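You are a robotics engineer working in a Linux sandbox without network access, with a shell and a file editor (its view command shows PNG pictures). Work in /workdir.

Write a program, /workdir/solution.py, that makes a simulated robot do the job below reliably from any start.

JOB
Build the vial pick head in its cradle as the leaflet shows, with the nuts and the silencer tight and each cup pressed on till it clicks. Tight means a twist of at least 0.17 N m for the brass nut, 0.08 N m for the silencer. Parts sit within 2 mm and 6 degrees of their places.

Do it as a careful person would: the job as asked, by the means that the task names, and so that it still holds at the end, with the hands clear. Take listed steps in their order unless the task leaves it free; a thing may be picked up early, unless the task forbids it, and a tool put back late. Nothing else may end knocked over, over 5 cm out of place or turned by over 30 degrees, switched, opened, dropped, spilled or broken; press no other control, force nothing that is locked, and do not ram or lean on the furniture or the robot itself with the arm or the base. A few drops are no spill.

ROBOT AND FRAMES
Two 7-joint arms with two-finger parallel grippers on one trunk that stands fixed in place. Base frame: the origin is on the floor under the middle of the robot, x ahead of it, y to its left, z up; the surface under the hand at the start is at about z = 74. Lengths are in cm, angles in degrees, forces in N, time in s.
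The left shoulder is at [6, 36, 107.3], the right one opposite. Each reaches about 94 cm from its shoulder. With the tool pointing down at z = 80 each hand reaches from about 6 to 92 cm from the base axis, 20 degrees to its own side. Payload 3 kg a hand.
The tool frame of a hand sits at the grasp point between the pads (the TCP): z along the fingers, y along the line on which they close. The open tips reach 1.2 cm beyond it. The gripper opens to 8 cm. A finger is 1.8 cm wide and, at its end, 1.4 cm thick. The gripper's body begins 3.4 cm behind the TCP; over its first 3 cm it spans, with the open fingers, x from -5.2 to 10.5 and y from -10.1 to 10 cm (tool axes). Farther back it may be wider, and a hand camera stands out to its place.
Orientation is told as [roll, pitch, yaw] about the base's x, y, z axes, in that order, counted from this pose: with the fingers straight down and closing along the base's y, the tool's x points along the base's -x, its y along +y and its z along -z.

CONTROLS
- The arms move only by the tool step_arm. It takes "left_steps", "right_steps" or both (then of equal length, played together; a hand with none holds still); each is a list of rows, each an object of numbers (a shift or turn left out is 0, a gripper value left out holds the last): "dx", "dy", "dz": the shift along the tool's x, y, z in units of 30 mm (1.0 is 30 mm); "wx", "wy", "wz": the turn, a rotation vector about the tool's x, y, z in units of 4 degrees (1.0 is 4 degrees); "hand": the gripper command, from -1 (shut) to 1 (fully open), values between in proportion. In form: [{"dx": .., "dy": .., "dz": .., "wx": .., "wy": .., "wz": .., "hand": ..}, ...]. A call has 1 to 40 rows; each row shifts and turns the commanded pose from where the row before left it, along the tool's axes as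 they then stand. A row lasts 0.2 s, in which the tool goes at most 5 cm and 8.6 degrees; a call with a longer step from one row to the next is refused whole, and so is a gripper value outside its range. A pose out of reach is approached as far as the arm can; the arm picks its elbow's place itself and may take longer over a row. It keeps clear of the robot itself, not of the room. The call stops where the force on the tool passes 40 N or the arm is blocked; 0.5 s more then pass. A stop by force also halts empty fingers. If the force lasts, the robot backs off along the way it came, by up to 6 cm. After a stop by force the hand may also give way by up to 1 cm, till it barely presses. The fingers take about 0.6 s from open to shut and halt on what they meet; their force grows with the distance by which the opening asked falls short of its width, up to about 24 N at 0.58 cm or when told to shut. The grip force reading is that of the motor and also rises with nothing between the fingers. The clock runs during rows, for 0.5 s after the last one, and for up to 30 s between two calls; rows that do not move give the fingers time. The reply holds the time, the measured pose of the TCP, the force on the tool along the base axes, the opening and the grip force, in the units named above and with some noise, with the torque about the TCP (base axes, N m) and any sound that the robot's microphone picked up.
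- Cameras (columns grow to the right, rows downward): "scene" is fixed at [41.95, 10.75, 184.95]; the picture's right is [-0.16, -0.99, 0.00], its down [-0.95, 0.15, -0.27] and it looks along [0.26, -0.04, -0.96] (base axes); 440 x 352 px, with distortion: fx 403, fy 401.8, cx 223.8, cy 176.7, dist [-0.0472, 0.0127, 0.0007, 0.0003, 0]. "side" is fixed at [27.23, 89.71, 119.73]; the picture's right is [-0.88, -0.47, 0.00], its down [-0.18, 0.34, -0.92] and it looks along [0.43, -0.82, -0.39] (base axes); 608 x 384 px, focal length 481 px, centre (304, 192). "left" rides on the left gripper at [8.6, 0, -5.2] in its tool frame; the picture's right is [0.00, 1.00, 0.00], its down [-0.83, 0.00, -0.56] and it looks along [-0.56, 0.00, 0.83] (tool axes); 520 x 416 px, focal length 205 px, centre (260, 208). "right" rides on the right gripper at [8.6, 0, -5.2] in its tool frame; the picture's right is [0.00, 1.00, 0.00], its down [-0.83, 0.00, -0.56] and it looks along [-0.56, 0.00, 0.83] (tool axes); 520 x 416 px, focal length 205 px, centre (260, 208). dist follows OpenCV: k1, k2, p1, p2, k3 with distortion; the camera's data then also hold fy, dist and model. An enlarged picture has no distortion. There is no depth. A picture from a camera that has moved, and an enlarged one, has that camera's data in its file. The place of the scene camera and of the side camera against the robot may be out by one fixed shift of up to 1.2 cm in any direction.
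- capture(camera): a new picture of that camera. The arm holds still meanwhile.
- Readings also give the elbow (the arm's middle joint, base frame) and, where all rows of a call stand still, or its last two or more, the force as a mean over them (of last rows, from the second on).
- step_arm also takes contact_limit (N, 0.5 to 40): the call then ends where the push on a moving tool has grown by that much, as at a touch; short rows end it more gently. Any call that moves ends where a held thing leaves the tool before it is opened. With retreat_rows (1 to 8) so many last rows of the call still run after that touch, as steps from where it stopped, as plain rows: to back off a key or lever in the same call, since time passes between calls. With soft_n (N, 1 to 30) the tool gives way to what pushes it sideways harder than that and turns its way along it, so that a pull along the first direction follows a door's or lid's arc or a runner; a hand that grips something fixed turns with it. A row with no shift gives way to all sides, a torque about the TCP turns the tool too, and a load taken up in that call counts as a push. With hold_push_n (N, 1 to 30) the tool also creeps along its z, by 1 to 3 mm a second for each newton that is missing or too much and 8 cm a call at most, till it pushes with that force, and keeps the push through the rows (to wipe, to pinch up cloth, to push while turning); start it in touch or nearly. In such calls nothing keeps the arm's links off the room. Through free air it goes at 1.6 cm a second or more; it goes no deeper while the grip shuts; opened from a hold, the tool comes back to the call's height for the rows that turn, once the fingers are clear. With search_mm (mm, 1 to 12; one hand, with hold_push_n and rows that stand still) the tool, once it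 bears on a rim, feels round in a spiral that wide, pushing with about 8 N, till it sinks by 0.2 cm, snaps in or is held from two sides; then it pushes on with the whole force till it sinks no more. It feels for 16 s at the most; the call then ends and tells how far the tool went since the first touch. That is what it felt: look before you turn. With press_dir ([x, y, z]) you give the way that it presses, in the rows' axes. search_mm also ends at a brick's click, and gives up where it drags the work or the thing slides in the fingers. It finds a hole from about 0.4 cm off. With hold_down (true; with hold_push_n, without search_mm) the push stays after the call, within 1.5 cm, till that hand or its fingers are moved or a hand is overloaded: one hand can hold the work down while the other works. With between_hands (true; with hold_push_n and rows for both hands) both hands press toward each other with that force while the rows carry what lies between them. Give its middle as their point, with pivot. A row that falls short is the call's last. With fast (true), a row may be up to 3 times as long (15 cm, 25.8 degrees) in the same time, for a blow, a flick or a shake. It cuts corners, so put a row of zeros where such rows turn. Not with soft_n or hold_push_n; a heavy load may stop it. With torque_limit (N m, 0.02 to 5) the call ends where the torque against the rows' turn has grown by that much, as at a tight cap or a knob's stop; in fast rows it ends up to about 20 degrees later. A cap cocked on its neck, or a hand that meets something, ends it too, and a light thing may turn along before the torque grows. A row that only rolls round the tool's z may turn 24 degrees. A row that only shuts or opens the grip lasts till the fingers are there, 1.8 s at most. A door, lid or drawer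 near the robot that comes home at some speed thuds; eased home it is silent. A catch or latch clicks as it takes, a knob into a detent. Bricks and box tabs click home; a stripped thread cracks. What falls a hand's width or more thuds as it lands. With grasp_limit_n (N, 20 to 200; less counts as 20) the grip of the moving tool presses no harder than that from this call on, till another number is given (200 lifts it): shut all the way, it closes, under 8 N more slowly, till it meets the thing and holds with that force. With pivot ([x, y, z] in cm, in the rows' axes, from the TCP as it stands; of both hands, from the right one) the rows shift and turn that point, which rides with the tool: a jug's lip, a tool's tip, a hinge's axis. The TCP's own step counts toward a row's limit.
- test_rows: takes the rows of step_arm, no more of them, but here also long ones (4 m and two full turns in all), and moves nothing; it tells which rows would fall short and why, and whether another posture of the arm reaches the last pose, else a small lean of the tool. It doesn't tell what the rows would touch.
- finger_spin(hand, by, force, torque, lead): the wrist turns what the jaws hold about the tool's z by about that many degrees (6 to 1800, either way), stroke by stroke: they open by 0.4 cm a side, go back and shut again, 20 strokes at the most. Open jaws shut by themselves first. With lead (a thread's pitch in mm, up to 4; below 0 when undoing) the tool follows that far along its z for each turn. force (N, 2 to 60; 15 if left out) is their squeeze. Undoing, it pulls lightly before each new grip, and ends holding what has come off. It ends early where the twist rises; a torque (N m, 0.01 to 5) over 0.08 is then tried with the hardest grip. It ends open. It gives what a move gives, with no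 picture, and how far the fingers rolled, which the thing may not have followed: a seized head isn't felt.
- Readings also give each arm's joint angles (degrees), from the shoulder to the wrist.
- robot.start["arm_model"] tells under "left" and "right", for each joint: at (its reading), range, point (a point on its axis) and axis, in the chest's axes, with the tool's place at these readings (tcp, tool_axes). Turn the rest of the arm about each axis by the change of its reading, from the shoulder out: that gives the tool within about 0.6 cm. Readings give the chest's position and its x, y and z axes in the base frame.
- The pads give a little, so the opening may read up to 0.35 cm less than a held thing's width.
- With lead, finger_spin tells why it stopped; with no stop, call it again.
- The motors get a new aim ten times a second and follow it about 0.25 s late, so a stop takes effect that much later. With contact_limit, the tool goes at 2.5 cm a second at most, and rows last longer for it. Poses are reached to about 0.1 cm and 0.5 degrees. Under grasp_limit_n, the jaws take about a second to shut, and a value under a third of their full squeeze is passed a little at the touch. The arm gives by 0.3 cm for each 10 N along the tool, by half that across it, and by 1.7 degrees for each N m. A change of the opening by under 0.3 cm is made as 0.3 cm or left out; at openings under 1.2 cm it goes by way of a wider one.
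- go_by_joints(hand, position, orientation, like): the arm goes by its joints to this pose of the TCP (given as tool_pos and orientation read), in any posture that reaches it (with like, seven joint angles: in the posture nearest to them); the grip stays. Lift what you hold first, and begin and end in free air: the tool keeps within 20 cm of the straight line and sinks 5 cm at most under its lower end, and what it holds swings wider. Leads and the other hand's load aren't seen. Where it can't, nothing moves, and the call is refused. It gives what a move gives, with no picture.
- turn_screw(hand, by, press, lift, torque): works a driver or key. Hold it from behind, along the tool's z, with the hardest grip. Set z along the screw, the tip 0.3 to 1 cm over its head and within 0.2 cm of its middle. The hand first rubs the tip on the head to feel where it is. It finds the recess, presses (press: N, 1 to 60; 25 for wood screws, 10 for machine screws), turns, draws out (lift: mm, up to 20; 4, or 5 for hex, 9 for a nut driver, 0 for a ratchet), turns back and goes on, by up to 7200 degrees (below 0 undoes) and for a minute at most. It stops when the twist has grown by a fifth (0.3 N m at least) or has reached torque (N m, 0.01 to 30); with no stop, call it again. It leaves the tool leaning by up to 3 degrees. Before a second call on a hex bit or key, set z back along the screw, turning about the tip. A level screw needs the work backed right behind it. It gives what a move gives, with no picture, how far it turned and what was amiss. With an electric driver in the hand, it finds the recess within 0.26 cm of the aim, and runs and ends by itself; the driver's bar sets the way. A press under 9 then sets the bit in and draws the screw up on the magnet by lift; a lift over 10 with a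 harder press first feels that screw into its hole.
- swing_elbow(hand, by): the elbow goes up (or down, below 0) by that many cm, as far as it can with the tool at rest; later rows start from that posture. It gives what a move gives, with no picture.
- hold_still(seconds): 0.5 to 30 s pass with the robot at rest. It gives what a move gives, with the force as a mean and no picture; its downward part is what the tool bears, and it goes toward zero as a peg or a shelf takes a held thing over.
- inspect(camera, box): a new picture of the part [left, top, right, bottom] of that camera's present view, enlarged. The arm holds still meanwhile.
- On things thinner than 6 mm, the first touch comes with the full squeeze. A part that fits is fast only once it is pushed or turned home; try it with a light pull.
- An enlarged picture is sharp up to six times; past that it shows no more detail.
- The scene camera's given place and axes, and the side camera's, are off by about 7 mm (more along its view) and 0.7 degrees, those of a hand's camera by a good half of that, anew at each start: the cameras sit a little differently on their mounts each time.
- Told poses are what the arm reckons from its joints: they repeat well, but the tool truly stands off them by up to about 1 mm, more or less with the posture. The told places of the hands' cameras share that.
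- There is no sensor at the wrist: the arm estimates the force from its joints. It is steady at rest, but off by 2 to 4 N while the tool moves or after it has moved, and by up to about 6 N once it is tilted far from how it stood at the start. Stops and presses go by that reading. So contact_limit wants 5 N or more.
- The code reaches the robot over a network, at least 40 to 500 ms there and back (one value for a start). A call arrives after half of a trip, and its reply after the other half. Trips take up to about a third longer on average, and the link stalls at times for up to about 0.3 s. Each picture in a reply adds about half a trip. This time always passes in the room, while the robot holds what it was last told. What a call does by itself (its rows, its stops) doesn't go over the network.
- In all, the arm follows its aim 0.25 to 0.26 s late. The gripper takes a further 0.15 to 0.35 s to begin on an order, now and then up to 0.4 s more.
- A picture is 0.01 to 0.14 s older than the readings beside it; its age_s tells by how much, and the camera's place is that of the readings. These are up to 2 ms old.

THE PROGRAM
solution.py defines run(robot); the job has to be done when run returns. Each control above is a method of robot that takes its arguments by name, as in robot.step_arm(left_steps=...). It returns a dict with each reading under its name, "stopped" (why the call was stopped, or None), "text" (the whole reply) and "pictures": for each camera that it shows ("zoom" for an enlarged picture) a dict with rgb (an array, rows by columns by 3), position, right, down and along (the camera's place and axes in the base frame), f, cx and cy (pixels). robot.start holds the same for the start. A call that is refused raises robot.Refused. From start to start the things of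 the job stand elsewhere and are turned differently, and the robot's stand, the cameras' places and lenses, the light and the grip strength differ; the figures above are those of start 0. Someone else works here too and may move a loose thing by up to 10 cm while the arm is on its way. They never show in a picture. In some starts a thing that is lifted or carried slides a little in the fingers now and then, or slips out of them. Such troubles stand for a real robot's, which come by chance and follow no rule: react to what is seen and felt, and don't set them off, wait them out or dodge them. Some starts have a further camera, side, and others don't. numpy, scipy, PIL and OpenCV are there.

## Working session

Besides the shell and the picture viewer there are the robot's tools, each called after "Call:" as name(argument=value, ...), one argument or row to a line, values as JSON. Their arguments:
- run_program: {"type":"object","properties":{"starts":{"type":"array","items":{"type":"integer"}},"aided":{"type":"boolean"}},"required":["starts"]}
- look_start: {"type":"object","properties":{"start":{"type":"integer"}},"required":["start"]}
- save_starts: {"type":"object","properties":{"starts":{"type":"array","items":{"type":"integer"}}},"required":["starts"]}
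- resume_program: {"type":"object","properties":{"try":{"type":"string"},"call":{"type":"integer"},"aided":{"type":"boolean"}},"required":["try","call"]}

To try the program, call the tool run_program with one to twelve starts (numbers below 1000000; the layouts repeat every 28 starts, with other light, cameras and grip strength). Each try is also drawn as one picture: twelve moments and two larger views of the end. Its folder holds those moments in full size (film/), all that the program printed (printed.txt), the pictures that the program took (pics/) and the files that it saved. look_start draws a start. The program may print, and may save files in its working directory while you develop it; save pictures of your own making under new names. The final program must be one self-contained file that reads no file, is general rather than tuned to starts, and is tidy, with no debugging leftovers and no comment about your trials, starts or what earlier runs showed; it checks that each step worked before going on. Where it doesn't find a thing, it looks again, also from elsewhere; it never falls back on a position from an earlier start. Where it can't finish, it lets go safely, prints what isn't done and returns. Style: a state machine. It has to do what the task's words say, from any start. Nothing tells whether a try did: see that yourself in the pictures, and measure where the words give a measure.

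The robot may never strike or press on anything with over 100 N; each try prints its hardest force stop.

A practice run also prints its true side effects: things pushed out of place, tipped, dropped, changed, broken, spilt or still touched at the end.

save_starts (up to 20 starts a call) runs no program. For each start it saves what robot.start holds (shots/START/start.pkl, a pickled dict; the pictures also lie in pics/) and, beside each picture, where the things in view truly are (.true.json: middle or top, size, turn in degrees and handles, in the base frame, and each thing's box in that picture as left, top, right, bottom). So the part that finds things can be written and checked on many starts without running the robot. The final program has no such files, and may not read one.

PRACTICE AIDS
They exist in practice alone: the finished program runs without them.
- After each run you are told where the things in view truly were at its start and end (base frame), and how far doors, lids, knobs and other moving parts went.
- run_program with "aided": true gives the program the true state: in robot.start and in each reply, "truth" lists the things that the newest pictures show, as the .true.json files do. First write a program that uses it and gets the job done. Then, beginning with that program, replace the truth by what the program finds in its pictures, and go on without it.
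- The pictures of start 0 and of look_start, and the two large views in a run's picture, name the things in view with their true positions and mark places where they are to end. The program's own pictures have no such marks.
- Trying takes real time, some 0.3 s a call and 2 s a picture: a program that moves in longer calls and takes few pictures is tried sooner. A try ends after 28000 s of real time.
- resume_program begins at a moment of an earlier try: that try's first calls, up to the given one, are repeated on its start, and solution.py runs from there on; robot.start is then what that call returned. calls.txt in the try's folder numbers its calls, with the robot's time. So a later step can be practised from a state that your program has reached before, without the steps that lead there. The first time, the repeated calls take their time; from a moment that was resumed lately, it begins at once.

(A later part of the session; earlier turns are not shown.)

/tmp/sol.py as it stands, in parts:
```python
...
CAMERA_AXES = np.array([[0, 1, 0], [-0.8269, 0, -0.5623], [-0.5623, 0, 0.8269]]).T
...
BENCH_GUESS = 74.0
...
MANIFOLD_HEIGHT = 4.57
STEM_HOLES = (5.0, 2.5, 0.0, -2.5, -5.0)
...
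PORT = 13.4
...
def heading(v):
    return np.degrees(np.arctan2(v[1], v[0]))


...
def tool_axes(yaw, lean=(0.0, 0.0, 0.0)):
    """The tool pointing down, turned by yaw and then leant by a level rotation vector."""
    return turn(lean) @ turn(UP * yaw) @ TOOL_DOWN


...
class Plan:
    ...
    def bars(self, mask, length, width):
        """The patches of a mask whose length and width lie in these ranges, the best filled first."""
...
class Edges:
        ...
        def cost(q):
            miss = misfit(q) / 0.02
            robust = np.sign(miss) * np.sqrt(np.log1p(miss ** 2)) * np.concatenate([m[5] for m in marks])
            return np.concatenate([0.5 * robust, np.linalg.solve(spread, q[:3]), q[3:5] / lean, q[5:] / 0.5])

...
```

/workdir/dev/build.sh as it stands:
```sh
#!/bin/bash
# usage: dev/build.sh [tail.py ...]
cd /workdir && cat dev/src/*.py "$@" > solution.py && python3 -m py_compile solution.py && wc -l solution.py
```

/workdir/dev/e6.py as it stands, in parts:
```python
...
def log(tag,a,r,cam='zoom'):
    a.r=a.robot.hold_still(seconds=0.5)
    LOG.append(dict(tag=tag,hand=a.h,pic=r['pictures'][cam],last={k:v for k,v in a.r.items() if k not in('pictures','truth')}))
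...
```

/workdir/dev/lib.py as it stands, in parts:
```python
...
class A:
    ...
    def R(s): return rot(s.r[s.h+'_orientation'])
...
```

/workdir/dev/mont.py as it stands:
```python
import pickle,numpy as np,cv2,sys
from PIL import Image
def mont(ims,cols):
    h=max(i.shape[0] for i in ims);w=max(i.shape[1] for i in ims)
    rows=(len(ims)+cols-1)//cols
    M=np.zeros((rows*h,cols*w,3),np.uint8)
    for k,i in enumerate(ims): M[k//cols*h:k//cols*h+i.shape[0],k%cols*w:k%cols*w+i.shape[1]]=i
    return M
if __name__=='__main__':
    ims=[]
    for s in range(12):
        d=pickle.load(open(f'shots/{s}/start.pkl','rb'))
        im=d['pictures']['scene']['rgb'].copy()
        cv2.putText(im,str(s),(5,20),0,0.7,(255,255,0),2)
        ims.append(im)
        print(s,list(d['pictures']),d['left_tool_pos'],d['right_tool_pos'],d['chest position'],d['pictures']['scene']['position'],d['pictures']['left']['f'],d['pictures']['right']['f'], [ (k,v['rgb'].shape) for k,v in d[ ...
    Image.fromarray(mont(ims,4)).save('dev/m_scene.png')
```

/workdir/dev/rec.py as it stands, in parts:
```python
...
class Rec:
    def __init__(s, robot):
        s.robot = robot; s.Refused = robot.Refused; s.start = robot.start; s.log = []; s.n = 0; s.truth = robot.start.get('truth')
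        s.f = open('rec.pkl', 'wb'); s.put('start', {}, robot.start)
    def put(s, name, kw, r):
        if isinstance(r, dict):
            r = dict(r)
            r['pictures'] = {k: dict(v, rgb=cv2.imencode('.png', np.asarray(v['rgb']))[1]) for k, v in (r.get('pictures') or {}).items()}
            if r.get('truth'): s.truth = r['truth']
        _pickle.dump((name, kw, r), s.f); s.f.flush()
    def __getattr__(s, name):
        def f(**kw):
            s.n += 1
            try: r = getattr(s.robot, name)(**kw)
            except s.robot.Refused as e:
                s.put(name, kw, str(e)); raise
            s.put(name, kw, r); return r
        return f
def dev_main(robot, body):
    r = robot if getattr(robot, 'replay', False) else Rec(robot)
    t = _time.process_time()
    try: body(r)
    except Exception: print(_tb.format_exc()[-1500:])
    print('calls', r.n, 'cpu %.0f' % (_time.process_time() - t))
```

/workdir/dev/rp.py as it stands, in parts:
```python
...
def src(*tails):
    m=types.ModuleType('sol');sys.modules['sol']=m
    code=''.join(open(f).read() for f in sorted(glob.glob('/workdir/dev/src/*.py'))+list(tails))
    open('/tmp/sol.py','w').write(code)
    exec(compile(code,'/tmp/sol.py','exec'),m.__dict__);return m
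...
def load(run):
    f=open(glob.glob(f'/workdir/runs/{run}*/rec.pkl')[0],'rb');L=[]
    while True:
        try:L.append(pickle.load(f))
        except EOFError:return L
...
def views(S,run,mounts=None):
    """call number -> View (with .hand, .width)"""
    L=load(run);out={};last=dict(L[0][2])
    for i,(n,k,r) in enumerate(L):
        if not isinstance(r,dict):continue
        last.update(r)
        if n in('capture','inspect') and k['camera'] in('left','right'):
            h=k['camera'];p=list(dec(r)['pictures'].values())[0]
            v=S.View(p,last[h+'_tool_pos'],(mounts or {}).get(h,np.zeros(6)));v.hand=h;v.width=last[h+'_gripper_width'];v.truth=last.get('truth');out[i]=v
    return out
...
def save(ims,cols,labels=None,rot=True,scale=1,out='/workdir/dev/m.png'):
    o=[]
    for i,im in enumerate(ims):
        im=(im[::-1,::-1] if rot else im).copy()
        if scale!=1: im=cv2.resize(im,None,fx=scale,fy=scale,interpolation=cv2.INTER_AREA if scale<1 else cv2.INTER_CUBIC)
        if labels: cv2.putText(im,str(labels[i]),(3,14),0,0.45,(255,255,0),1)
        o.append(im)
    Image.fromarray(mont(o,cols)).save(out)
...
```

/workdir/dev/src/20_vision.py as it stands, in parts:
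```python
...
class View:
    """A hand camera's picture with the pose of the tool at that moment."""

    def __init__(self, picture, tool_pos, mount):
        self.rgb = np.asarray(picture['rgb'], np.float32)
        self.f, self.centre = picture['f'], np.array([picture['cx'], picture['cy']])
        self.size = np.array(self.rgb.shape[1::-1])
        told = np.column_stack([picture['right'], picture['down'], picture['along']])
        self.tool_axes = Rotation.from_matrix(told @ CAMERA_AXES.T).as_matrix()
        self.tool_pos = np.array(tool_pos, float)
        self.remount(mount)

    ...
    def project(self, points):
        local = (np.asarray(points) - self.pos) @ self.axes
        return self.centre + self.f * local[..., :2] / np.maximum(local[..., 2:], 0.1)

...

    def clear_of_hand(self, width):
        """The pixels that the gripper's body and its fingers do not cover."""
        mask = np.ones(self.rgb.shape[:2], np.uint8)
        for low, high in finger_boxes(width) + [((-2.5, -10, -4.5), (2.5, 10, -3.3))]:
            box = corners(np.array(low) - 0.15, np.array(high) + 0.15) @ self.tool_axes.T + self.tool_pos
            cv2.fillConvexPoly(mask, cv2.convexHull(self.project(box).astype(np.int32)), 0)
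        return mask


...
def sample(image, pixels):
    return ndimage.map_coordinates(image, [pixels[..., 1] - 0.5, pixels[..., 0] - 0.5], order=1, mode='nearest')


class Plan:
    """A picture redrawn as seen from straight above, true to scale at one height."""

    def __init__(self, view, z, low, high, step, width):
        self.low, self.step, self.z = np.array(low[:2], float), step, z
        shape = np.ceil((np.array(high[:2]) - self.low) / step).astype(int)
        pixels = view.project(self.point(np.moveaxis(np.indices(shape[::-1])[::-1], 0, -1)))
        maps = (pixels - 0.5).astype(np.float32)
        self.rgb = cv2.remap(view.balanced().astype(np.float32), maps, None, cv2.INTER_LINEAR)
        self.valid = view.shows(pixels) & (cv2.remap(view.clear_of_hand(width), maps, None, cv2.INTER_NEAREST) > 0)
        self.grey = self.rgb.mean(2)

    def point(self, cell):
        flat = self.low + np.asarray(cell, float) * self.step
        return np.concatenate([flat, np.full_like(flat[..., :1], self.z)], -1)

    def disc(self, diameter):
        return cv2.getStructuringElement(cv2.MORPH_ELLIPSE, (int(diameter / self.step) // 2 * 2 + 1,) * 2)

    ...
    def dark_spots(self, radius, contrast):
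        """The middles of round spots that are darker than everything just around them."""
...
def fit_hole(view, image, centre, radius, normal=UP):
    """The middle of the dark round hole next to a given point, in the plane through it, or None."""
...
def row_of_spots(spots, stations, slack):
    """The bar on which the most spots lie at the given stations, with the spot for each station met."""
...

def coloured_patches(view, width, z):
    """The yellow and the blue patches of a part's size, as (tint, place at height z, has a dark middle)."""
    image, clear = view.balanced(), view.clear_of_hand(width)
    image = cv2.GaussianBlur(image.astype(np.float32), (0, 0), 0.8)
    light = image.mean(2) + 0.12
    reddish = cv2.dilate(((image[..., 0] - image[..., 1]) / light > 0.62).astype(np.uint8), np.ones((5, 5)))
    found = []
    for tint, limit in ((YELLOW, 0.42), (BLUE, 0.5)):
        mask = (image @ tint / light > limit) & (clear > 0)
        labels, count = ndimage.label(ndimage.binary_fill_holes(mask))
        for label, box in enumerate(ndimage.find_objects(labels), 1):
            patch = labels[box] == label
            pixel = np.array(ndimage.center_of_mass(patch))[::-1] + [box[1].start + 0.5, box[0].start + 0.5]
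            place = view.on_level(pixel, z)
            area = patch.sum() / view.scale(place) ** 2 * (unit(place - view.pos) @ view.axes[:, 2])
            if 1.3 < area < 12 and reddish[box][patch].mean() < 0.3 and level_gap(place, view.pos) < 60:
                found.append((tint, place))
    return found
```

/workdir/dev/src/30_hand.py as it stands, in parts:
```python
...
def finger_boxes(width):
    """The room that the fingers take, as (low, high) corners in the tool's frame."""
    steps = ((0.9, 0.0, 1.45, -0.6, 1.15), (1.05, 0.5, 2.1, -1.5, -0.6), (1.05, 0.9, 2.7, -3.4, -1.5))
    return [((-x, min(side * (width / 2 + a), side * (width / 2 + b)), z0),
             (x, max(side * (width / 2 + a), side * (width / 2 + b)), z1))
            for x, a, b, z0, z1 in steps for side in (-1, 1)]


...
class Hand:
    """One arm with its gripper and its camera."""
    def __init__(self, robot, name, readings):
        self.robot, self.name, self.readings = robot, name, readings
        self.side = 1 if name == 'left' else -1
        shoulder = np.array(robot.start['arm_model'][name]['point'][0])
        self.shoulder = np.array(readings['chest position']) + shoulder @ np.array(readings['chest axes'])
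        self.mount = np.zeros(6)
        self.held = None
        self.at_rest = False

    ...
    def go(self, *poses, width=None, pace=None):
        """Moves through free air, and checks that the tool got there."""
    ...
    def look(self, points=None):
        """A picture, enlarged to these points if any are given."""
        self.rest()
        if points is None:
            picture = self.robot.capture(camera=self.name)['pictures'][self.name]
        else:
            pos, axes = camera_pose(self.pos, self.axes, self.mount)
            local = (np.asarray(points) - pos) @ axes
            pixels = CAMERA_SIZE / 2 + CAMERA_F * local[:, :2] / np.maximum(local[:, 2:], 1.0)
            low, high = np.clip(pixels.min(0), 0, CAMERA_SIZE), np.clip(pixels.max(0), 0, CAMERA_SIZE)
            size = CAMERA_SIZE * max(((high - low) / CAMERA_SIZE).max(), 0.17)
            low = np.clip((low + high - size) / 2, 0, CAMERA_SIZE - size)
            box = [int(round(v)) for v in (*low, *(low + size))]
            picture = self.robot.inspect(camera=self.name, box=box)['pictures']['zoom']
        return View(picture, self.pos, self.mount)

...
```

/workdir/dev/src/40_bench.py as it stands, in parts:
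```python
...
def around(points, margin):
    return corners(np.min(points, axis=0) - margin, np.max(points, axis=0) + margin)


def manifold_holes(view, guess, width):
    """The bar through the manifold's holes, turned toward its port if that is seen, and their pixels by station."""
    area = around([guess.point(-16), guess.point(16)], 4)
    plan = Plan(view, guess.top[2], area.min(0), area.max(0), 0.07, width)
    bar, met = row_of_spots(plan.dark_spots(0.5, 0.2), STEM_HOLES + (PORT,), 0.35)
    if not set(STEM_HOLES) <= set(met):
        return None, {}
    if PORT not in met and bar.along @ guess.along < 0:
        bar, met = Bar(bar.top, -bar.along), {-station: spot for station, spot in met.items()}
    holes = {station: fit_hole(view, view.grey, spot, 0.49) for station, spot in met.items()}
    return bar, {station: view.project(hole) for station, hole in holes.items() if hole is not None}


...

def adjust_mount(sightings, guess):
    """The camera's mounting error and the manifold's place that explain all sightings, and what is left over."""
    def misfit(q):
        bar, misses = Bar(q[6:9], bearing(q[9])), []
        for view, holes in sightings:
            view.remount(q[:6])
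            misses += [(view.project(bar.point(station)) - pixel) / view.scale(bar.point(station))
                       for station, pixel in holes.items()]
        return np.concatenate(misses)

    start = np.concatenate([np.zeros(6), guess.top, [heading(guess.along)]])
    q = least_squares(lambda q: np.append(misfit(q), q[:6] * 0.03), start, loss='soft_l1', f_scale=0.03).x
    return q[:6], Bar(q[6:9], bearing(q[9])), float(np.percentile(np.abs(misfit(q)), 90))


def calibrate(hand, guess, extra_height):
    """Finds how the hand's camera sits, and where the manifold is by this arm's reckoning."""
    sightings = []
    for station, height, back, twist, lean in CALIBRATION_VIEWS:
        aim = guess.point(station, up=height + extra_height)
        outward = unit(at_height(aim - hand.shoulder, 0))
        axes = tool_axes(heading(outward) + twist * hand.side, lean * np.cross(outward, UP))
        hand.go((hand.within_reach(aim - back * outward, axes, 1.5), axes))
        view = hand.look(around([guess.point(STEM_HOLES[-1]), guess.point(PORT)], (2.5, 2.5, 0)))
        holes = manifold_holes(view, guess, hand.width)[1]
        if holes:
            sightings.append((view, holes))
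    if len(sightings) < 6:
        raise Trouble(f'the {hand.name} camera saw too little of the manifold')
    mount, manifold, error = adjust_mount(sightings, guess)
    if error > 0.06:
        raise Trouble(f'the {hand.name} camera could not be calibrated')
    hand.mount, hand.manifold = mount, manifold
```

```bash
cd /workdir && python3 - <<'EOF'
import re
p='dev/src/40_bench.py';s=open(p).read()
a=s.index('def manifold_holes');b=s.index('def adjust_mount')
s=s[:a]+'''def manifold_holes(plan):
    """The bar through the manifold's holes, turned toward its port, and the holes by station; or None."""
    spots = plan.dark_spots(0.5, 0.2)
    body = cv2.blur(plan.grey, (int(2.0 / plan.step),) * 2)
    spots = spots[sample(body, plan.cell(spots) + 0.5) < 0.6]
    bar, met = row_of_spots(spots, STEM_HOLES + (PORT,), 0.35)
    return (bar, met) if len(met) == len(STEM_HOLES) + 1 else None


def spot_manifold(hand):
    """The manifold's rough place from where the hand is, or None."""
    found = manifold_holes(Plan(hand.look(), BENCH_GUESS + MANIFOLD_HEIGHT, hand.pos - 28, hand.pos + 28, 0.12))
    return found and found[0]


'''+s[b:]
s=s.replace('''        view = hand.look(around([guess.point(STEM_HOLES[-1]), guess.point(PORT)], (2.5, 2.5, 0)))
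        holes = manifold_holes(view, guess, hand.width)[1]
        if holes:
            sightings.append((view, holes))
''','''        area = around([guess.point(STEM_HOLES[-1]), guess.point(PORT)], (3, 3, 0))
        view = hand.look(area)
        found = manifold_holes(Plan(view, guess.top[2], area.min(0) - 2, area.max(0) + 2, 0.08))
        if found:
            holes = {station: fit_hole(view, view.grey, spot, 0.49) for station, spot in found[1].items()}
            sightings.append((view, {s: view.project(hole) for s, hole in holes.items() if hole is not None}))
''')
open(p,'w').write(s)
p='dev/src/20_vision.py';s=open(p).read()
s=s.replace("def __init__(self, picture, tool_pos, mount):","def __init__(self, picture, tool_pos, mount, width):")
s=s.replace("        self.tool_pos = np.array(tool_pos, float)\n","        self.tool_pos, self.width = np.array(tool_pos, float), width\n")
s=s.replace("def clear_of_hand(self, width):","def clear_of_hand(self):").replace("finger_boxes(width) + [((-2.5","finger_boxes(self.width) + [((-2.5")
s=s.replace("def __init__(self, view, z, low, high, step, width):","def __init__(self, view, z, low, high, step):").replace("view.clear_of_hand(width)","view.clear_of_hand()")
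s=s.replace("def coloured_patches(view, width, z):","def coloured_patches(view, z):").replace("as (tint, place at height z, has a dark middle)","as (tint, place at height z)")
s=s.replace('''    def disc(self, diameter):''','''    def cell(self, point):
        return (np.asarray(point)[..., :2] - self.low) / self.step

    def disc(self, diameter):''')
open(p,'w').write(s)
p='dev/src/30_hand.py';s=open(p).read()
s=s.replace("return View(picture, self.pos, self.mount)","return View(picture, self.pos, self.mount, self.width)")
s=s.replace("        self.held = None\n","        self.manifold = None\n        self.held = None\n")
open(p,'w').write(s)
p='dev/rp.py';s=open(p).read()
s=s.replace("np.zeros(6)));v.hand=h;v.width=last[h+'_gripper_width'];","np.zeros(6)),last[h+'_gripper_width']);v.hand=h;")
open(p,'w').write(s)
EOF
cat > dev/x1.py <<'EOF'
def body(robot):
    rd=dict(robot.start);L,R=Hand(robot,'left',rd),Hand(robot,'right',rd)
    R.go((np.array([50,-40,100.]),tool_axes(0)))
    L.go((np.array([68,12,99.]),tool_axes(0)))
    g=spot_manifold(L);print(g)
    calibrate(L,g,0);print(L.mount,L.manifold)
    m=L.manifold
    for p,y in (((66,36,99),0),((76,37,94),0),((58,38,92),0)):
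        L.go((np.array(p,float),tool_axes(y)));L.look();print('survey',robot.n)
    T=[t for t in robot.truth if t['name'] in('cup stem','silencer')] if 'name' in robot.truth[0] else print(robot.truth[0])
    L.go((np.array([50,45,98.]),tool_axes(0)))
    R.go((np.array([66,-5,100.]),tool_axes(20)))
    calibrate(R,m,0);print(R.mount,R.manifold)
    for p,y in (((72,-8,97),0),((72,-26,97),0),((60,-17,97),0)):
        R.go((np.array(p,float),tool_axes(y)));v=R.look();print('survey',robot.n)
        if p[1]==-8:
            P=coloured_patches(v,75.0);print(len(P))
            for t,q in P: R.look(around([q],2.2))
def run(robot): dev_main(robot,body)
EOF
dev/build.sh dev/rec.py dev/x1.py; cat shots/0/pics/000_left.true.json | head -c 700
```

```text
795 solution.py
{"time_s": 0.0, "things": [{"name": "red keeper plate", "centre": [87.4, 37.2, 74.5], "size": [20.8, 3.4, 1.0], "yaw": -81.0, "tilt": 0, "foot_top_z": [74.0, 75.0], "box": [303, 236, 386, 257]}, {"name": "cup stem", "centre": [61.9, 47.0, 77.1], "size": [1.8, 1.8, 5.4], "yaw": -61.0, "tilt": 0, "foot_top_z": [74.4, 79.8], "box": [424, 149, 446, 163]}, {"name": "yellow spacer", "centre": [57.8, 1.9, 74.9], "size": [1.9, 1.9, 1.8], "yaw": -126.0, "tilt": 0, "foot_top_z": [74.0, 75.8], "box": [178, 123, 192, 136]}, {"name": "cup stem", "centre": [63.8, 43.7, 77.1], "size": [1.8, 1.8, 5.4], "yaw": -61.0, "tilt": 0, "foot_top_z": [74.4, 79.8], "box": [402, 159, 422, 173]}, {"name": "yellow spacer
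```

Call:
run_program(
  starts=[7,4,8],
  aided=true,
)

```text
start 7: the program ran to its end; ended at 53 s after 37 calls; force stops 0; side effects: none; picture: runs/010_start7/film.png
truly, at the start (base frame, cm): red keeper plate middle [88.5, 35.2, 74.5], turned -94.0 degrees; cup stem middle [61.9, 40.2, 77.1], turned -90.0 degrees; yellow spacer middle [57.4, -1.5, 74.9], turned -122.0 degrees; cup stem middle [61.9, 36.4, 77.1], turned -90.0 degrees; yellow spacer middle [75.7, -14.6, 74.9], turned -113.0 degrees; cup stem middle [61.9, 32.6, 77.1], turned -90.0 degrees; yellow spacer middle [63.3, -21.3, 74.9], turned -94.0 degrees; cup stem middle [62.0, 28.8, 77.1], turned -90.0 degrees; yellow spacer middle [58.9, -19.7, 74.9], turned -80.0 degrees; cup stem middle [62.0, 25.0, 77.1], turned -90.0 degrees; yellow spacer middle [57.8, -24.1, 74.9], turned -66.0 degrees; silencer middle [61.9, 44.0, 77.1], turned -90.0 degrees; suction cup middle [62.0, -13.2, 75.0], turned -64.0 degrees; suction cup middle [65.7, -12.0, 75.0], turned -105.0 degrees; suction cup middle [69.9, -13.3, 75.0], turned -67.0 degrees; suction cup middle [74.5, -24.3, 75.0], turned -69.0 degrees
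truly, at the end (base frame, cm): red keeper plate middle [88.5, 35.2, 74.5], turned -94.0 degrees; cup stem middle [61.9, 40.2, 77.1], turned -90.0 degrees; yellow spacer middle [57.4, -1.5, 74.9], turned -122.0 degrees; cup stem middle [61.9, 36.4, 77.1], turned -90.0 degrees; yellow spacer middle [75.7, -14.6, 74.9], turned -113.0 degrees; cup stem middle [61.9, 32.6, 77.1], turned -90.0 degrees; yellow spacer middle [63.3, -21.3, 74.9], turned -94.0 degrees; cup stem middle [62.0, 28.8, 77.1], turned -90.0 degrees; yellow spacer middle [58.9, -19.7, 74.9], turned -80.0 degrees; cup stem middle [62.0, 25.0, 77.1], turned -90.0 degrees; yellow spacer middle [57.8, -24.1, 74.9], turned -66.0 degrees; silencer middle [61.9, 44.0, 77.1], turned -90.0 degrees; suction cup middle [62.0, -13.2, 75.0], turned -64.0 degrees; suction cup middle [65.7, -12.0, 75.0], turned -105.0 degrees; suction cup middle [69.9, -13.3, 75.0], turned -67.0 degrees; suction cup middle [74.5, -24.3, 75.0], turned -69.0 degrees
Bar(top=array([76.74, 11.98, 78.57]), along=array([ 0., -1.,  0.]))
[-0.05  0.17 -0.22 -0.19  0.09 -0.01] Bar(top=array([77.04, 11.97, 78.63]), along=array([-0., -1.,  0.]))
survey <function Robot.__getattr__.<locals>.call at 0x7f8488ebfc40>
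survey <function Robot.__getattr__.<locals>.call at 0x7f8488ebfc40>
survey <function Robot.__getattr__.<locals>.call at 0x7f8488ebfc40>
Traceback (most recent call last):
  File "solution.py", line 774, in dev_main
    try: body(r)
         ~~~~^^^
  File "solution.py", line 786, in body
    T=[t for t in robot.truth if t['name'] in('cup stem','silencer')] if 'name' in robot.truth[0] else print(robot.truth[0])
                                                                                   ~~~~~~~~~~~^^^
TypeError: 'function' object is not subscriptable

calls <function Robot.__getattr__.<locals>.call at 0x7f84731afec0> cpu 2

start 4: the program ran to its end; ended at 61 s after 37 calls; force stops 0; side effects: none; picture: runs/010_start4/film.png
truly, at the start (base frame, cm): red keeper plate middle [93.8, 32.6, 74.5], turned -121.0 degrees; cup stem middle [61.8, 36.0, 77.1], turned -79.0 degrees; yellow spacer middle [74.3, -12.8, 74.9], turned -74.0 degrees; cup stem middle [62.5, 32.3, 77.1], turned -79.0 degrees; yellow spacer middle [62.0, -7.9, 74.9], turned -118.0 degrees; cup stem middle [63.2, 28.5, 77.1], turned -79.0 degrees; yellow spacer middle [63.6, -12.6, 74.9], turned -118.0 degrees; cup stem middle [64.0, 24.8, 77.1], turned -79.0 degrees; yellow spacer middle [75.3, -25.4, 74.9], turned -100.0 degrees; cup stem middle [64.7, 21.1, 77.1], turned -79.0 degrees; yellow spacer middle [64.5, -34.1, 74.9], turned -83.0 degrees; silencer middle [61.0, 39.7, 77.1], turned -79.0 degrees; suction cup middle [63.3, -1.2, 75.0], turned -88.0 degrees; suction cup middle [68.6, -8.9, 75.0], turned -62.0 degrees; suction cup middle [81.3, -23.0, 75.0], turned -78.0 degrees; suction cup middle [64.9, -17.1, 75.0], turned -89.0 degrees
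truly, at the end (base frame, cm): red keeper plate middle [93.8, 32.6, 74.5], turned -121.0 degrees; cup stem middle [61.8, 36.0, 77.1], turned -79.0 degrees; yellow spacer middle [74.3, -12.8, 74.9], turned -74.0 degrees; cup stem middle [62.5, 32.3, 77.1], turned -79.0 degrees; yellow spacer middle [62.0, -7.9, 74.9], turned -118.0 degrees; cup stem middle [63.2, 28.5, 77.1], turned -79.0 degrees; yellow spacer middle [63.6, -12.6, 74.9], turned -118.0 degrees; cup stem middle [64.0, 24.8, 77.1], turned -79.0 degrees; yellow spacer middle [75.3, -25.4, 74.9], turned -100.0 degrees; cup stem middle [64.7, 21.1, 77.1], turned -79.0 degrees; yellow spacer middle [64.5, -34.1, 74.9], turned -83.0 degrees; silencer middle [61.0, 39.7, 77.1], turned -79.0 degrees; suction cup middle [63.3, -1.2, 75.0], turned -88.0 degrees; suction cup middle [68.6, -8.9, 75.0], turned -62.0 degrees; suction cup middle [81.3, -23.0, 75.0], turned -78.0 degrees; suction cup middle [64.9, -17.1, 75.0], turned -89.0 degrees
Bar(top=array([76.84, 12.15, 78.57]), along=array([ 0., -1.,  0.]))
[-0.47  0.09  0.29 -0.12  0.19  0.15] Bar(top=array([76.93, 11.81, 78.63]), along=array([ 0., -1.,  0.]))
survey <function Robot.__getattr__.<locals>.call at 0x7fe30ffc7c40>
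survey <function Robot.__getattr__.<locals>.call at 0x7fe30ffc7c40>
survey <function Robot.__getattr__.<locals>.call at 0x7fe30ffc7c40>
Traceback (most recent call last):
  File "solution.py", line 774, in dev_main
    try: body(r)
         ~~~~^^^
  File "solution.py", line 786, in body
    T=[t for t in robot.truth if t['name'] in('cup stem','silencer')] if 'name' in robot.truth[0] else print(robot.truth[0])
                                                                                   ~~~~~~~~~~~^^^
TypeError: 'function' object is not subscriptable

calls <function Robot.__getattr__.<locals>.call at 0x7fe2fa2bfec0> cpu 3

start 8: the program ran to its end; ended at 49 s after 37 calls; force stops 0; side effects: none; picture: runs/010_start8/film.png
truly, at the start (base frame, cm): red keeper plate middle [80.7, 43.1, 74.5], turned -76.0 degrees; cup stem middle [63.1, 44.2, 77.1], turned -55.0 degrees; yellow spacer middle [65.7, -1.7, 74.9], turned -83.0 degrees; cup stem middle [65.3, 41.1, 77.1], turned -55.0 degrees; yellow spacer middle [58.5, -5.3, 74.9], turned -91.0 degrees; cup stem middle [67.5, 38.0, 77.1], turned -55.0 degrees; yellow spacer middle [61.6, -14.7, 74.9], turned -107.0 degrees; cup stem middle [69.7, 34.9, 77.1], turned -55.0 degrees; yellow spacer middle [61.1, -19.6, 74.9], turned -77.0 degrees; cup stem middle [71.9, 31.8, 77.1], turned -55.0 degrees; yellow spacer middle [60.7, -27.9, 74.9], turned -118.0 degrees; silencer middle [60.9, 47.3, 77.1], turned -55.0 degrees; suction cup middle [60.1, -10.4, 75.0], turned -117.0 degrees; suction cup middle [80.7, -13.7, 75.0], turned -54.0 degrees; suction cup middle [69.8, -18.1, 75.0], turned -122.0 degrees; suction cup middle [69.1, -26.4, 75.0], turned -102.0 degrees
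truly, at the end (base frame, cm): red keeper plate middle [80.7, 43.1, 74.5], turned -76.0 degrees; cup stem middle [63.1, 44.2, 77.1], turned -55.0 degrees; yellow spacer middle [65.7, -1.7, 74.9], turned -83.0 degrees; cup stem middle [65.3, 41.1, 77.1], turned -55.0 degrees; yellow spacer middle [58.5, -5.3, 74.9], turned -91.0 degrees; cup stem middle [67.5, 38.0, 77.1], turned -55.0 degrees; yellow spacer middle [61.6, -14.7, 74.9], turned -107.0 degrees; cup stem middle [69.7, 34.9, 77.1], turned -55.0 degrees; yellow spacer middle [61.1, -19.6, 74.9], turned -77.0 degrees; cup stem middle [71.9, 31.8, 77.1], turned -55.0 degrees; yellow spacer middle [60.7, -27.9, 74.9], turned -118.0 degrees; silencer middle [60.9, 47.3, 77.1], turned -55.0 degrees; suction cup middle [60.1, -10.4, 75.0], turned -117.0 degrees; suction cup middle [80.7, -13.7, 75.0], turned -54.0 degrees; suction cup middle [69.8, -18.1, 75.0], turned -122.0 degrees; suction cup middle [69.1, -26.4, 75.0], turned -102.0 degrees
Bar(top=array([77.29, 12.04, 78.57]), along=array([ 0., -1.,  0.]))
[ 0.16 -0.13  0.26  0.12 -0.01 -0.11] Bar(top=array([77.07, 12.16, 78.53]), along=array([ 0., -1.,  0.]))
survey <function Robot.__getattr__.<locals>.call at 0x7f810f2d7c40>
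survey <function Robot.__getattr__.<locals>.call at 0x7f810f2d7c40>
survey <function Robot.__getattr__.<locals>.call at 0x7f810f2d7c40>
Traceback (most recent call last):
  File "solution.py", line 774, in dev_main
    try: body(r)
         ~~~~^^^
  File "solution.py", line 786, in body
    T=[t for t in robot.truth if t['name'] in('cup stem','silencer')] if 'name' in robot.truth[0] else print(robot.truth[0])
                                                                                   ~~~~~~~~~~~^^^
TypeError: 'function' object is not subscriptable

calls <function Robot.__getattr__.<locals>.call at 0x7f80f95c7ec0> cpu 2
```

```bash
cd /workdir; ls runs | tail -3
```

```text
010_start4
010_start7
010_start8
```

```bash
cd /workdir && python3 - <<'EOF'
p='dev/rec.py';s=open(p).read()
s=s.replace("r = robot if getattr(robot, 'replay', False) else Rec(robot)","r = robot if type(robot).__name__ == 'Replay' else Rec(robot)")
s=s.replace("s.log = []; s.n = 0;","s.cost = {}; s.n = 0;")
s=s.replace("            s.n += 1\n","            s.n += 1; t = _time.time()\n")
s=s.replace("            s.put(name, kw, r); return r","            c = s.cost.setdefault(name, [0, 0]); c[0] += 1; c[1] += _time.time() - t\n            s.put(name, kw, r); return r")
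s=s.replace("_time.process_time() - t))","_time.process_time() - t), {k: (v[0], round(v[1])) for k, v in r.__dict__.get('cost', {}).items()})")
open(p,'w').write(s)
p='dev/x1.py';s=open(p).read()
s='\n'.join(l for l in s.split('\n') if 'T=[t' not in l)
open(p,'w').write(s)
EOF
dev/build.sh dev/rec.py dev/x1.py
```

```text
795 solution.py
```

Call:
run_program(
  starts=[7,4],
)

```text
start 7: the program ran to its end; ended at 110 s after 83 calls; force stops 0; side effects: none; picture: runs/011_start7/film.png
truly, at the start (base frame, cm): red keeper plate middle [88.5, 35.2, 74.5], turned -94.0 degrees; cup stem middle [61.9, 40.2, 77.1], turned -90.0 degrees; yellow spacer middle [57.4, -1.5, 74.9], turned -122.0 degrees; cup stem middle [61.9, 36.4, 77.1], turned -90.0 degrees; yellow spacer middle [75.7, -14.6, 74.9], turned -113.0 degrees; cup stem middle [61.9, 32.6, 77.1], turned -90.0 degrees; yellow spacer middle [63.3, -21.3, 74.9], turned -94.0 degrees; cup stem middle [62.0, 28.8, 77.1], turned -90.0 degrees; yellow spacer middle [58.9, -19.7, 74.9], turned -80.0 degrees; cup stem middle [62.0, 25.0, 77.1], turned -90.0 degrees; yellow spacer middle [57.8, -24.1, 74.9], turned -66.0 degrees; silencer middle [61.9, 44.0, 77.1], turned -90.0 degrees; suction cup middle [62.0, -13.2, 75.0], turned -64.0 degrees; suction cup middle [65.7, -12.0, 75.0], turned -105.0 degrees; suction cup middle [69.9, -13.3, 75.0], turned -67.0 degrees; suction cup middle [74.5, -24.3, 75.0], turned -69.0 degrees
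truly, at the end (base frame, cm): red keeper plate middle [88.5, 35.2, 74.5], turned -94.0 degrees; cup stem middle [61.9, 40.2, 77.1], turned -90.0 degrees; yellow spacer middle [57.4, -1.5, 74.9], turned -122.0 degrees; cup stem middle [61.9, 36.4, 77.1], turned -90.0 degrees; yellow spacer middle [75.7, -14.6, 74.9], turned -113.0 degrees; cup stem middle [61.9, 32.6, 77.1], turned -90.0 degrees; yellow spacer middle [63.3, -21.3, 74.9], turned -94.0 degrees; cup stem middle [62.0, 28.8, 77.1], turned -90.0 degrees; yellow spacer middle [58.9, -19.7, 74.9], turned -80.0 degrees; cup stem middle [62.0, 25.0, 77.1], turned -90.0 degrees; yellow spacer middle [57.8, -24.1, 74.9], turned -66.0 degrees; silencer middle [61.9, 44.0, 77.1], turned -90.0 degrees; suction cup middle [62.0, -13.2, 75.0], turned -64.0 degrees; suction cup middle [65.7, -12.0, 75.0], turned -105.0 degrees; suction cup middle [69.9, -13.3, 75.0], turned -67.0 degrees; suction cup middle [74.5, -24.3, 75.0], turned -69.0 degrees
Bar(top=array([76.82, 11.98, 78.57]), along=array([ 0., -1.,  0.]))
[-0.07  0.15 -0.24 -0.24  0.19 -0.15] Bar(top=array([77.02, 11.98, 78.65]), along=array([ 0., -1.,  0.]))
survey 31
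survey 34
survey 37
[ 0.24 -0.2  -0.21  0.19 -0.15  0.01] Bar(top=array([77.02, 11.95, 78.61]), along=array([-0., -1.,  0.]))
survey 66
11
survey 80
survey 83
calls 83 cpu 5 {'step_arm': (26, 75), 'hold_still': (23, 33), 'capture': (7, 8), 'inspect': (27, 30)}

start 4: the program ran to its end; ended at 130 s after 85 calls; force stops 0; side effects: none; picture: runs/011_start4/film.png
truly, at the start (base frame, cm): red keeper plate middle [93.8, 32.6, 74.5], turned -121.0 degrees; cup stem middle [61.8, 36.0, 77.1], turned -79.0 degrees; yellow spacer middle [74.3, -12.8, 74.9], turned -74.0 degrees; cup stem middle [62.5, 32.3, 77.1], turned -79.0 degrees; yellow spacer middle [62.0, -7.9, 74.9], turned -118.0 degrees; cup stem middle [63.2, 28.5, 77.1], turned -79.0 degrees; yellow spacer middle [63.6, -12.6, 74.9], turned -118.0 degrees; cup stem middle [64.0, 24.8, 77.1], turned -79.0 degrees; yellow spacer middle [75.3, -25.4, 74.9], turned -100.0 degrees; cup stem middle [64.7, 21.1, 77.1], turned -79.0 degrees; yellow spacer middle [64.5, -34.1, 74.9], turned -83.0 degrees; silencer middle [61.0, 39.7, 77.1], turned -79.0 degrees; suction cup middle [63.3, -1.2, 75.0], turned -88.0 degrees; suction cup middle [68.6, -8.9, 75.0], turned -62.0 degrees; suction cup middle [81.3, -23.0, 75.0], turned -78.0 degrees; suction cup middle [64.9, -17.1, 75.0], turned -89.0 degrees
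truly, at the end (base frame, cm): red keeper plate middle [93.8, 32.6, 74.5], turned -121.0 degrees; cup stem middle [61.8, 36.0, 77.1], turned -79.0 degrees; yellow spacer middle [74.3, -12.8, 74.9], turned -74.0 degrees; cup stem middle [62.5, 32.3, 77.1], turned -79.0 degrees; yellow spacer middle [62.0, -7.9, 74.9], turned -118.0 degrees; cup stem middle [63.2, 28.5, 77.1], turned -79.0 degrees; yellow spacer middle [63.6, -12.6, 74.9], turned -118.0 degrees; cup stem middle [64.0, 24.8, 77.1], turned -79.0 degrees; yellow spacer middle [75.3, -25.4, 74.9], turned -100.0 degrees; cup stem middle [64.7, 21.1, 77.1], turned -79.0 degrees; yellow spacer middle [64.5, -34.1, 74.9], turned -83.0 degrees; silencer middle [61.0, 39.7, 77.1], turned -79.0 degrees; suction cup middle [63.3, -1.2, 75.0], turned -88.0 degrees; suction cup middle [68.6, -8.9, 75.0], turned -62.0 degrees; suction cup middle [81.3, -23.0, 75.0], turned -78.0 degrees; suction cup middle [64.9, -17.1, 75.0], turned -89.0 degrees
Bar(top=array([76.78, 12.14, 78.57]), along=array([ 0., -1.,  0.]))
[-0.44  0.11  0.3  -0.06  0.1   0.2 ] Bar(top=array([76.93, 11.81, 78.62]), along=array([ 0., -1.,  0.]))
survey 31
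survey 34
survey 37
[ 0.31 -0.13 -0.05  0.04 -0.23  0.  ] Bar(top=array([76.98, 12.  , 78.62]), along=array([-0., -1.,  0.]))
survey 66
13
survey 82
survey 85
calls 85 cpu 5 {'step_arm': (26, 84), 'hold_still': (23, 35), 'capture': (7, 10), 'inspect': (29, 39)}
```

```bash
cd /workdir; ls runs | tail -3
```

```text
010_start8
011_start4
011_start7
```

```bash
cd /workdir/dev && cat > t11.py <<'EOF'
from rp import *
S=src()
L=load('011_start7');last=dict(L[0][2]);k=0
for i,(n,kw,r) in enumerate(L):
    if n=='step_arm': st=r
    last.update(r)
    if n in('capture','inspect') and L[i-1][0]=='hold_still':
        h=kw['camera'];p=list(r['pictures'].values())[0]
        ax=np.c_[p['right'],p['down'],p['along']]@S.CAMERA_AXES.T
        t=np.array(p['position'])-ax@S.CAMERA_PLACE
        k+=1
        if k<14: print(i,h,'cam-hold',(t-last[h+'_tool_pos'])*10,'hold-step',(np.array(last[h+'_tool_pos'])-st[h+'_tool_pos'])*10,np.array(last[h+'_orientation'])-st[h+'_orientation'],last['time_s']-st['time_s'],list(r.keys()) if k==1 else '')
print(L[1][2]['text'])
EOF
python3 t11.py; python3 rp.py 011_start7 -n 31-37,66,80,83 -c 3 -s 0.9
```

```text
4 left cam-hold [-0.35  0.56 -0.62] hold-step [-0.1  0.3  0.2] [ 0.  -0.1  0.1] 1.2999999999999998 ['stopped', 'text', 'taken', 'pictures']
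7 left cam-hold [-0.11  0.18 -0.19] hold-step [-0.5  0.   0.7] [ 0.   0.  -0.1] 1.299999999999999 
10 left cam-hold [-0.21  0.33 -0.36] hold-step [0. 0. 0.] [ 0.   0.1 -0.1] 1.1999999999999993 
13 left cam-hold [-0.41  0.72 -0.33] hold-step [ 0.  -0.2  0.1] [0.  0.  0.1] 1.3000000000000007 
16 left cam-hold [-0.63  0.19 -0.77] hold-step [-0.1  0.1 -0.5] [0.  0.1 0.1] 1.3000000000000007 
19 left cam-hold [-0.01  0.46 -0.35] hold-step [ 0.1  0.  -0.1] [0. 0. 0.] 1.1999999999999993 
22 left cam-hold [-0.17  0.64 -0.54] hold-step [ 0.2 -0.1  0.3] [0.  0.  0.1] 1.2000000000000028 
25 left cam-hold [-0.02  0.19 -0.46] hold-step [-0.5  0.   0.2] [ 0.2  0.  -0.1] 1.2000000000000028 
28 left cam-hold [ 0.12  0.39 -0.52] hold-step [-0.1 -0.2 -0.1] [0.  0.  0.1] 1.1999999999999957 
31 left cam-hold [-0.09  0.22 -0.1 ] hold-step [ 0.  -0.2 -0.2] [ 0.   0.  -0.1] 1.3000000000000043 
34 left cam-hold [-0.24  0.78 -0.41] hold-step [-0.3  0.   0.4] [ 0.  -0.1  0.1] 1.2000000000000028 
37 left cam-hold [-0.1   0.47 -0.66] hold-step [ 0.  -0.1 -0.7] [0.  0.2 0. ] 1.2999999999999972 
42 right cam-hold [0.45 0.11 0.6 ] hold-step [0.4 0.  0.5] [ 0.   0.  -0.1] 1.2999999999999972 
time_s: 1.9
left_tool_pos: [59.9, 15.94, 105.25]
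left_orientation: [0.0, 0.0, -0.1]
left_force: [-0.1, 0.5, 0.0]
left_wrist_torque: [-0.04, 0.05, 0.07]
left_gripper_width: 8.0
left_grip_force: 0.1
left_joint angles: [15.8, 5.7, 4.8, 114.2, -0.5, 60.1, 20.7]
left_elbow: [16.7, 32.29, 137.92]
right_tool_pos: [49.98, -39.95, 100.03]
right_orientation: [0.0, -0.1, 0.0]
right_force: [-0.4, 2.4, 0.9]
right_wrist_torque: [-0.25, 0.11, -0.19]
right_gripper_width: 8.0
right_grip_force: 0.1
right_joint angles: [-1.0, -12.8, -4.2, 144.1, -1.2, 48.5, -4.2]
right_elbow: [6.99, -36.59, 139.9]
right joints allow a turn about the tool's z of: [130.0, -210.0]
chest position: [-0.01, 0.02, 107.31]
chest axes: [[1.0, -0.0001, 0.0001], [0.0001, 1.0, -0.0001], [-0.0001, 0.0001, 1.0]]
[31, 34, 37, 66, 80, 83]
```

View /workdir/dev/m.png

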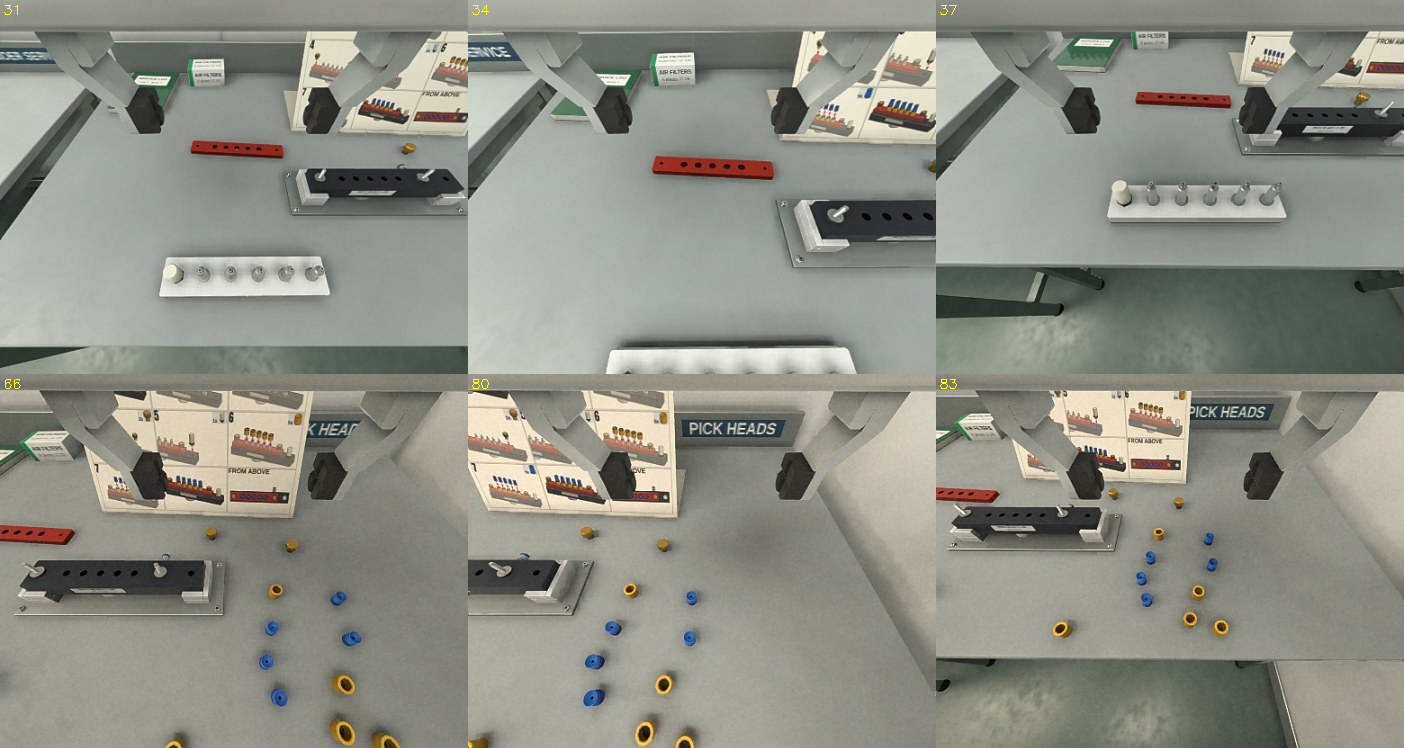

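```bash
cd /workdir/dev && cat > t12.py <<'EOF'
from rp import *
import json
S=src()
ims=[]
for st in range(14):
    d=pickle.load(open(f'/workdir/shots/{st}/start.pkl','rb'))
    T=json.load(open(f'/workdir/shots/{st}/pics/000_left.true.json'))['things']
    v=S.View(d['pictures']['left'],d['left_tool_pos'],np.zeros(6),8)
    plan=S.Plan(v,75.6,(48,5),(110,70),0.2)
    light=np.log(plan.grey+0.03).astype(np.float32)
    closed=cv2.morphologyEx(light,cv2.MORPH_CLOSE,plan.disc(2.6))
    top=closed-cv2.morphologyEx(closed,cv2.MORPH_OPEN,plan.disc(9))
    out=[]
    for lim in(0.08,0.15,0.25):
        m=cv2.morphologyEx((top>lim).astype(np.uint8),cv2.MORPH_OPEN,plan.disc(2.4))
        out.append([(b.top[:2].round(1).tolist(),round(S.heading(b.along))) for b in plan.bars(m>0,(20,28),(3.2,7.5))])
    st5=[t['centre'] for t in T if t['name'] in('cup stem','silencer')]
    print(st,len(st5),np.mean(st5,0)[:2],out)
    im=np.clip(plan.rgb*150,0,255).astype(np.uint8);im[~plan.valid]//=2
    if st<8: ims+= [im.transpose(1,0,2),np.dstack([np.clip(top*500,0,255).astype(np.uint8).T]*3)]
save(ims,4)
EOF
python3 t12.py
```

```text
0 6 [64.73 42.07] [[([64.8, 41.8], 119)], [([65.5, 40.5], 119)], []]
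1 6 [66.25 43.15] [[([66.3, 44.3], 74)], [], []]
2 6 [61.77 42.1 ] [[([62.1, 43.3], 94)], [([62.1, 43.2], 94)], []]
3 6 [68.18 37.85] [[([68.4, 37.7], 110)], [], []]
4 6 [62.87 30.4 ] [[([62.8, 31.0], 101)], [([63.0, 29.8], 101)], []]
5 6 [69.33 41.58] [[([69.2, 41.7], 110)], [([69.6, 40.5], 110)], []]
6 6 [67.27 42.13] [[([67.0, 41.7], 91)], [([67.0, 41.7], 91)], []]
7 6 [61.93 34.5 ] [[([61.9, 35.2], 90)], [([61.8, 35.1], 90)], []]
8 6 [66.4  39.55] [[([66.7, 39.9], 124)], [([67.4, 38.8], 125)], []]
9 6 [72.25 45.87] [[([73.0, 46.7], 96)], [([72.9, 46.5], 96)], []]
10 6 [70.3 43.1] [[([69.9, 43.4], 93)], [], []]
11 6 [61.43 35.55] [[([61.0, 36.5], 106)], [([61.4, 34.9], 106)], []]
12 6 [66.37 31.8 ] [[([66.7, 31.4], 96)], [([66.5, 30.2], 96)], []]
13 6 [64.3 42.1] [[([64.5, 42.9], 86)], [], []]
```

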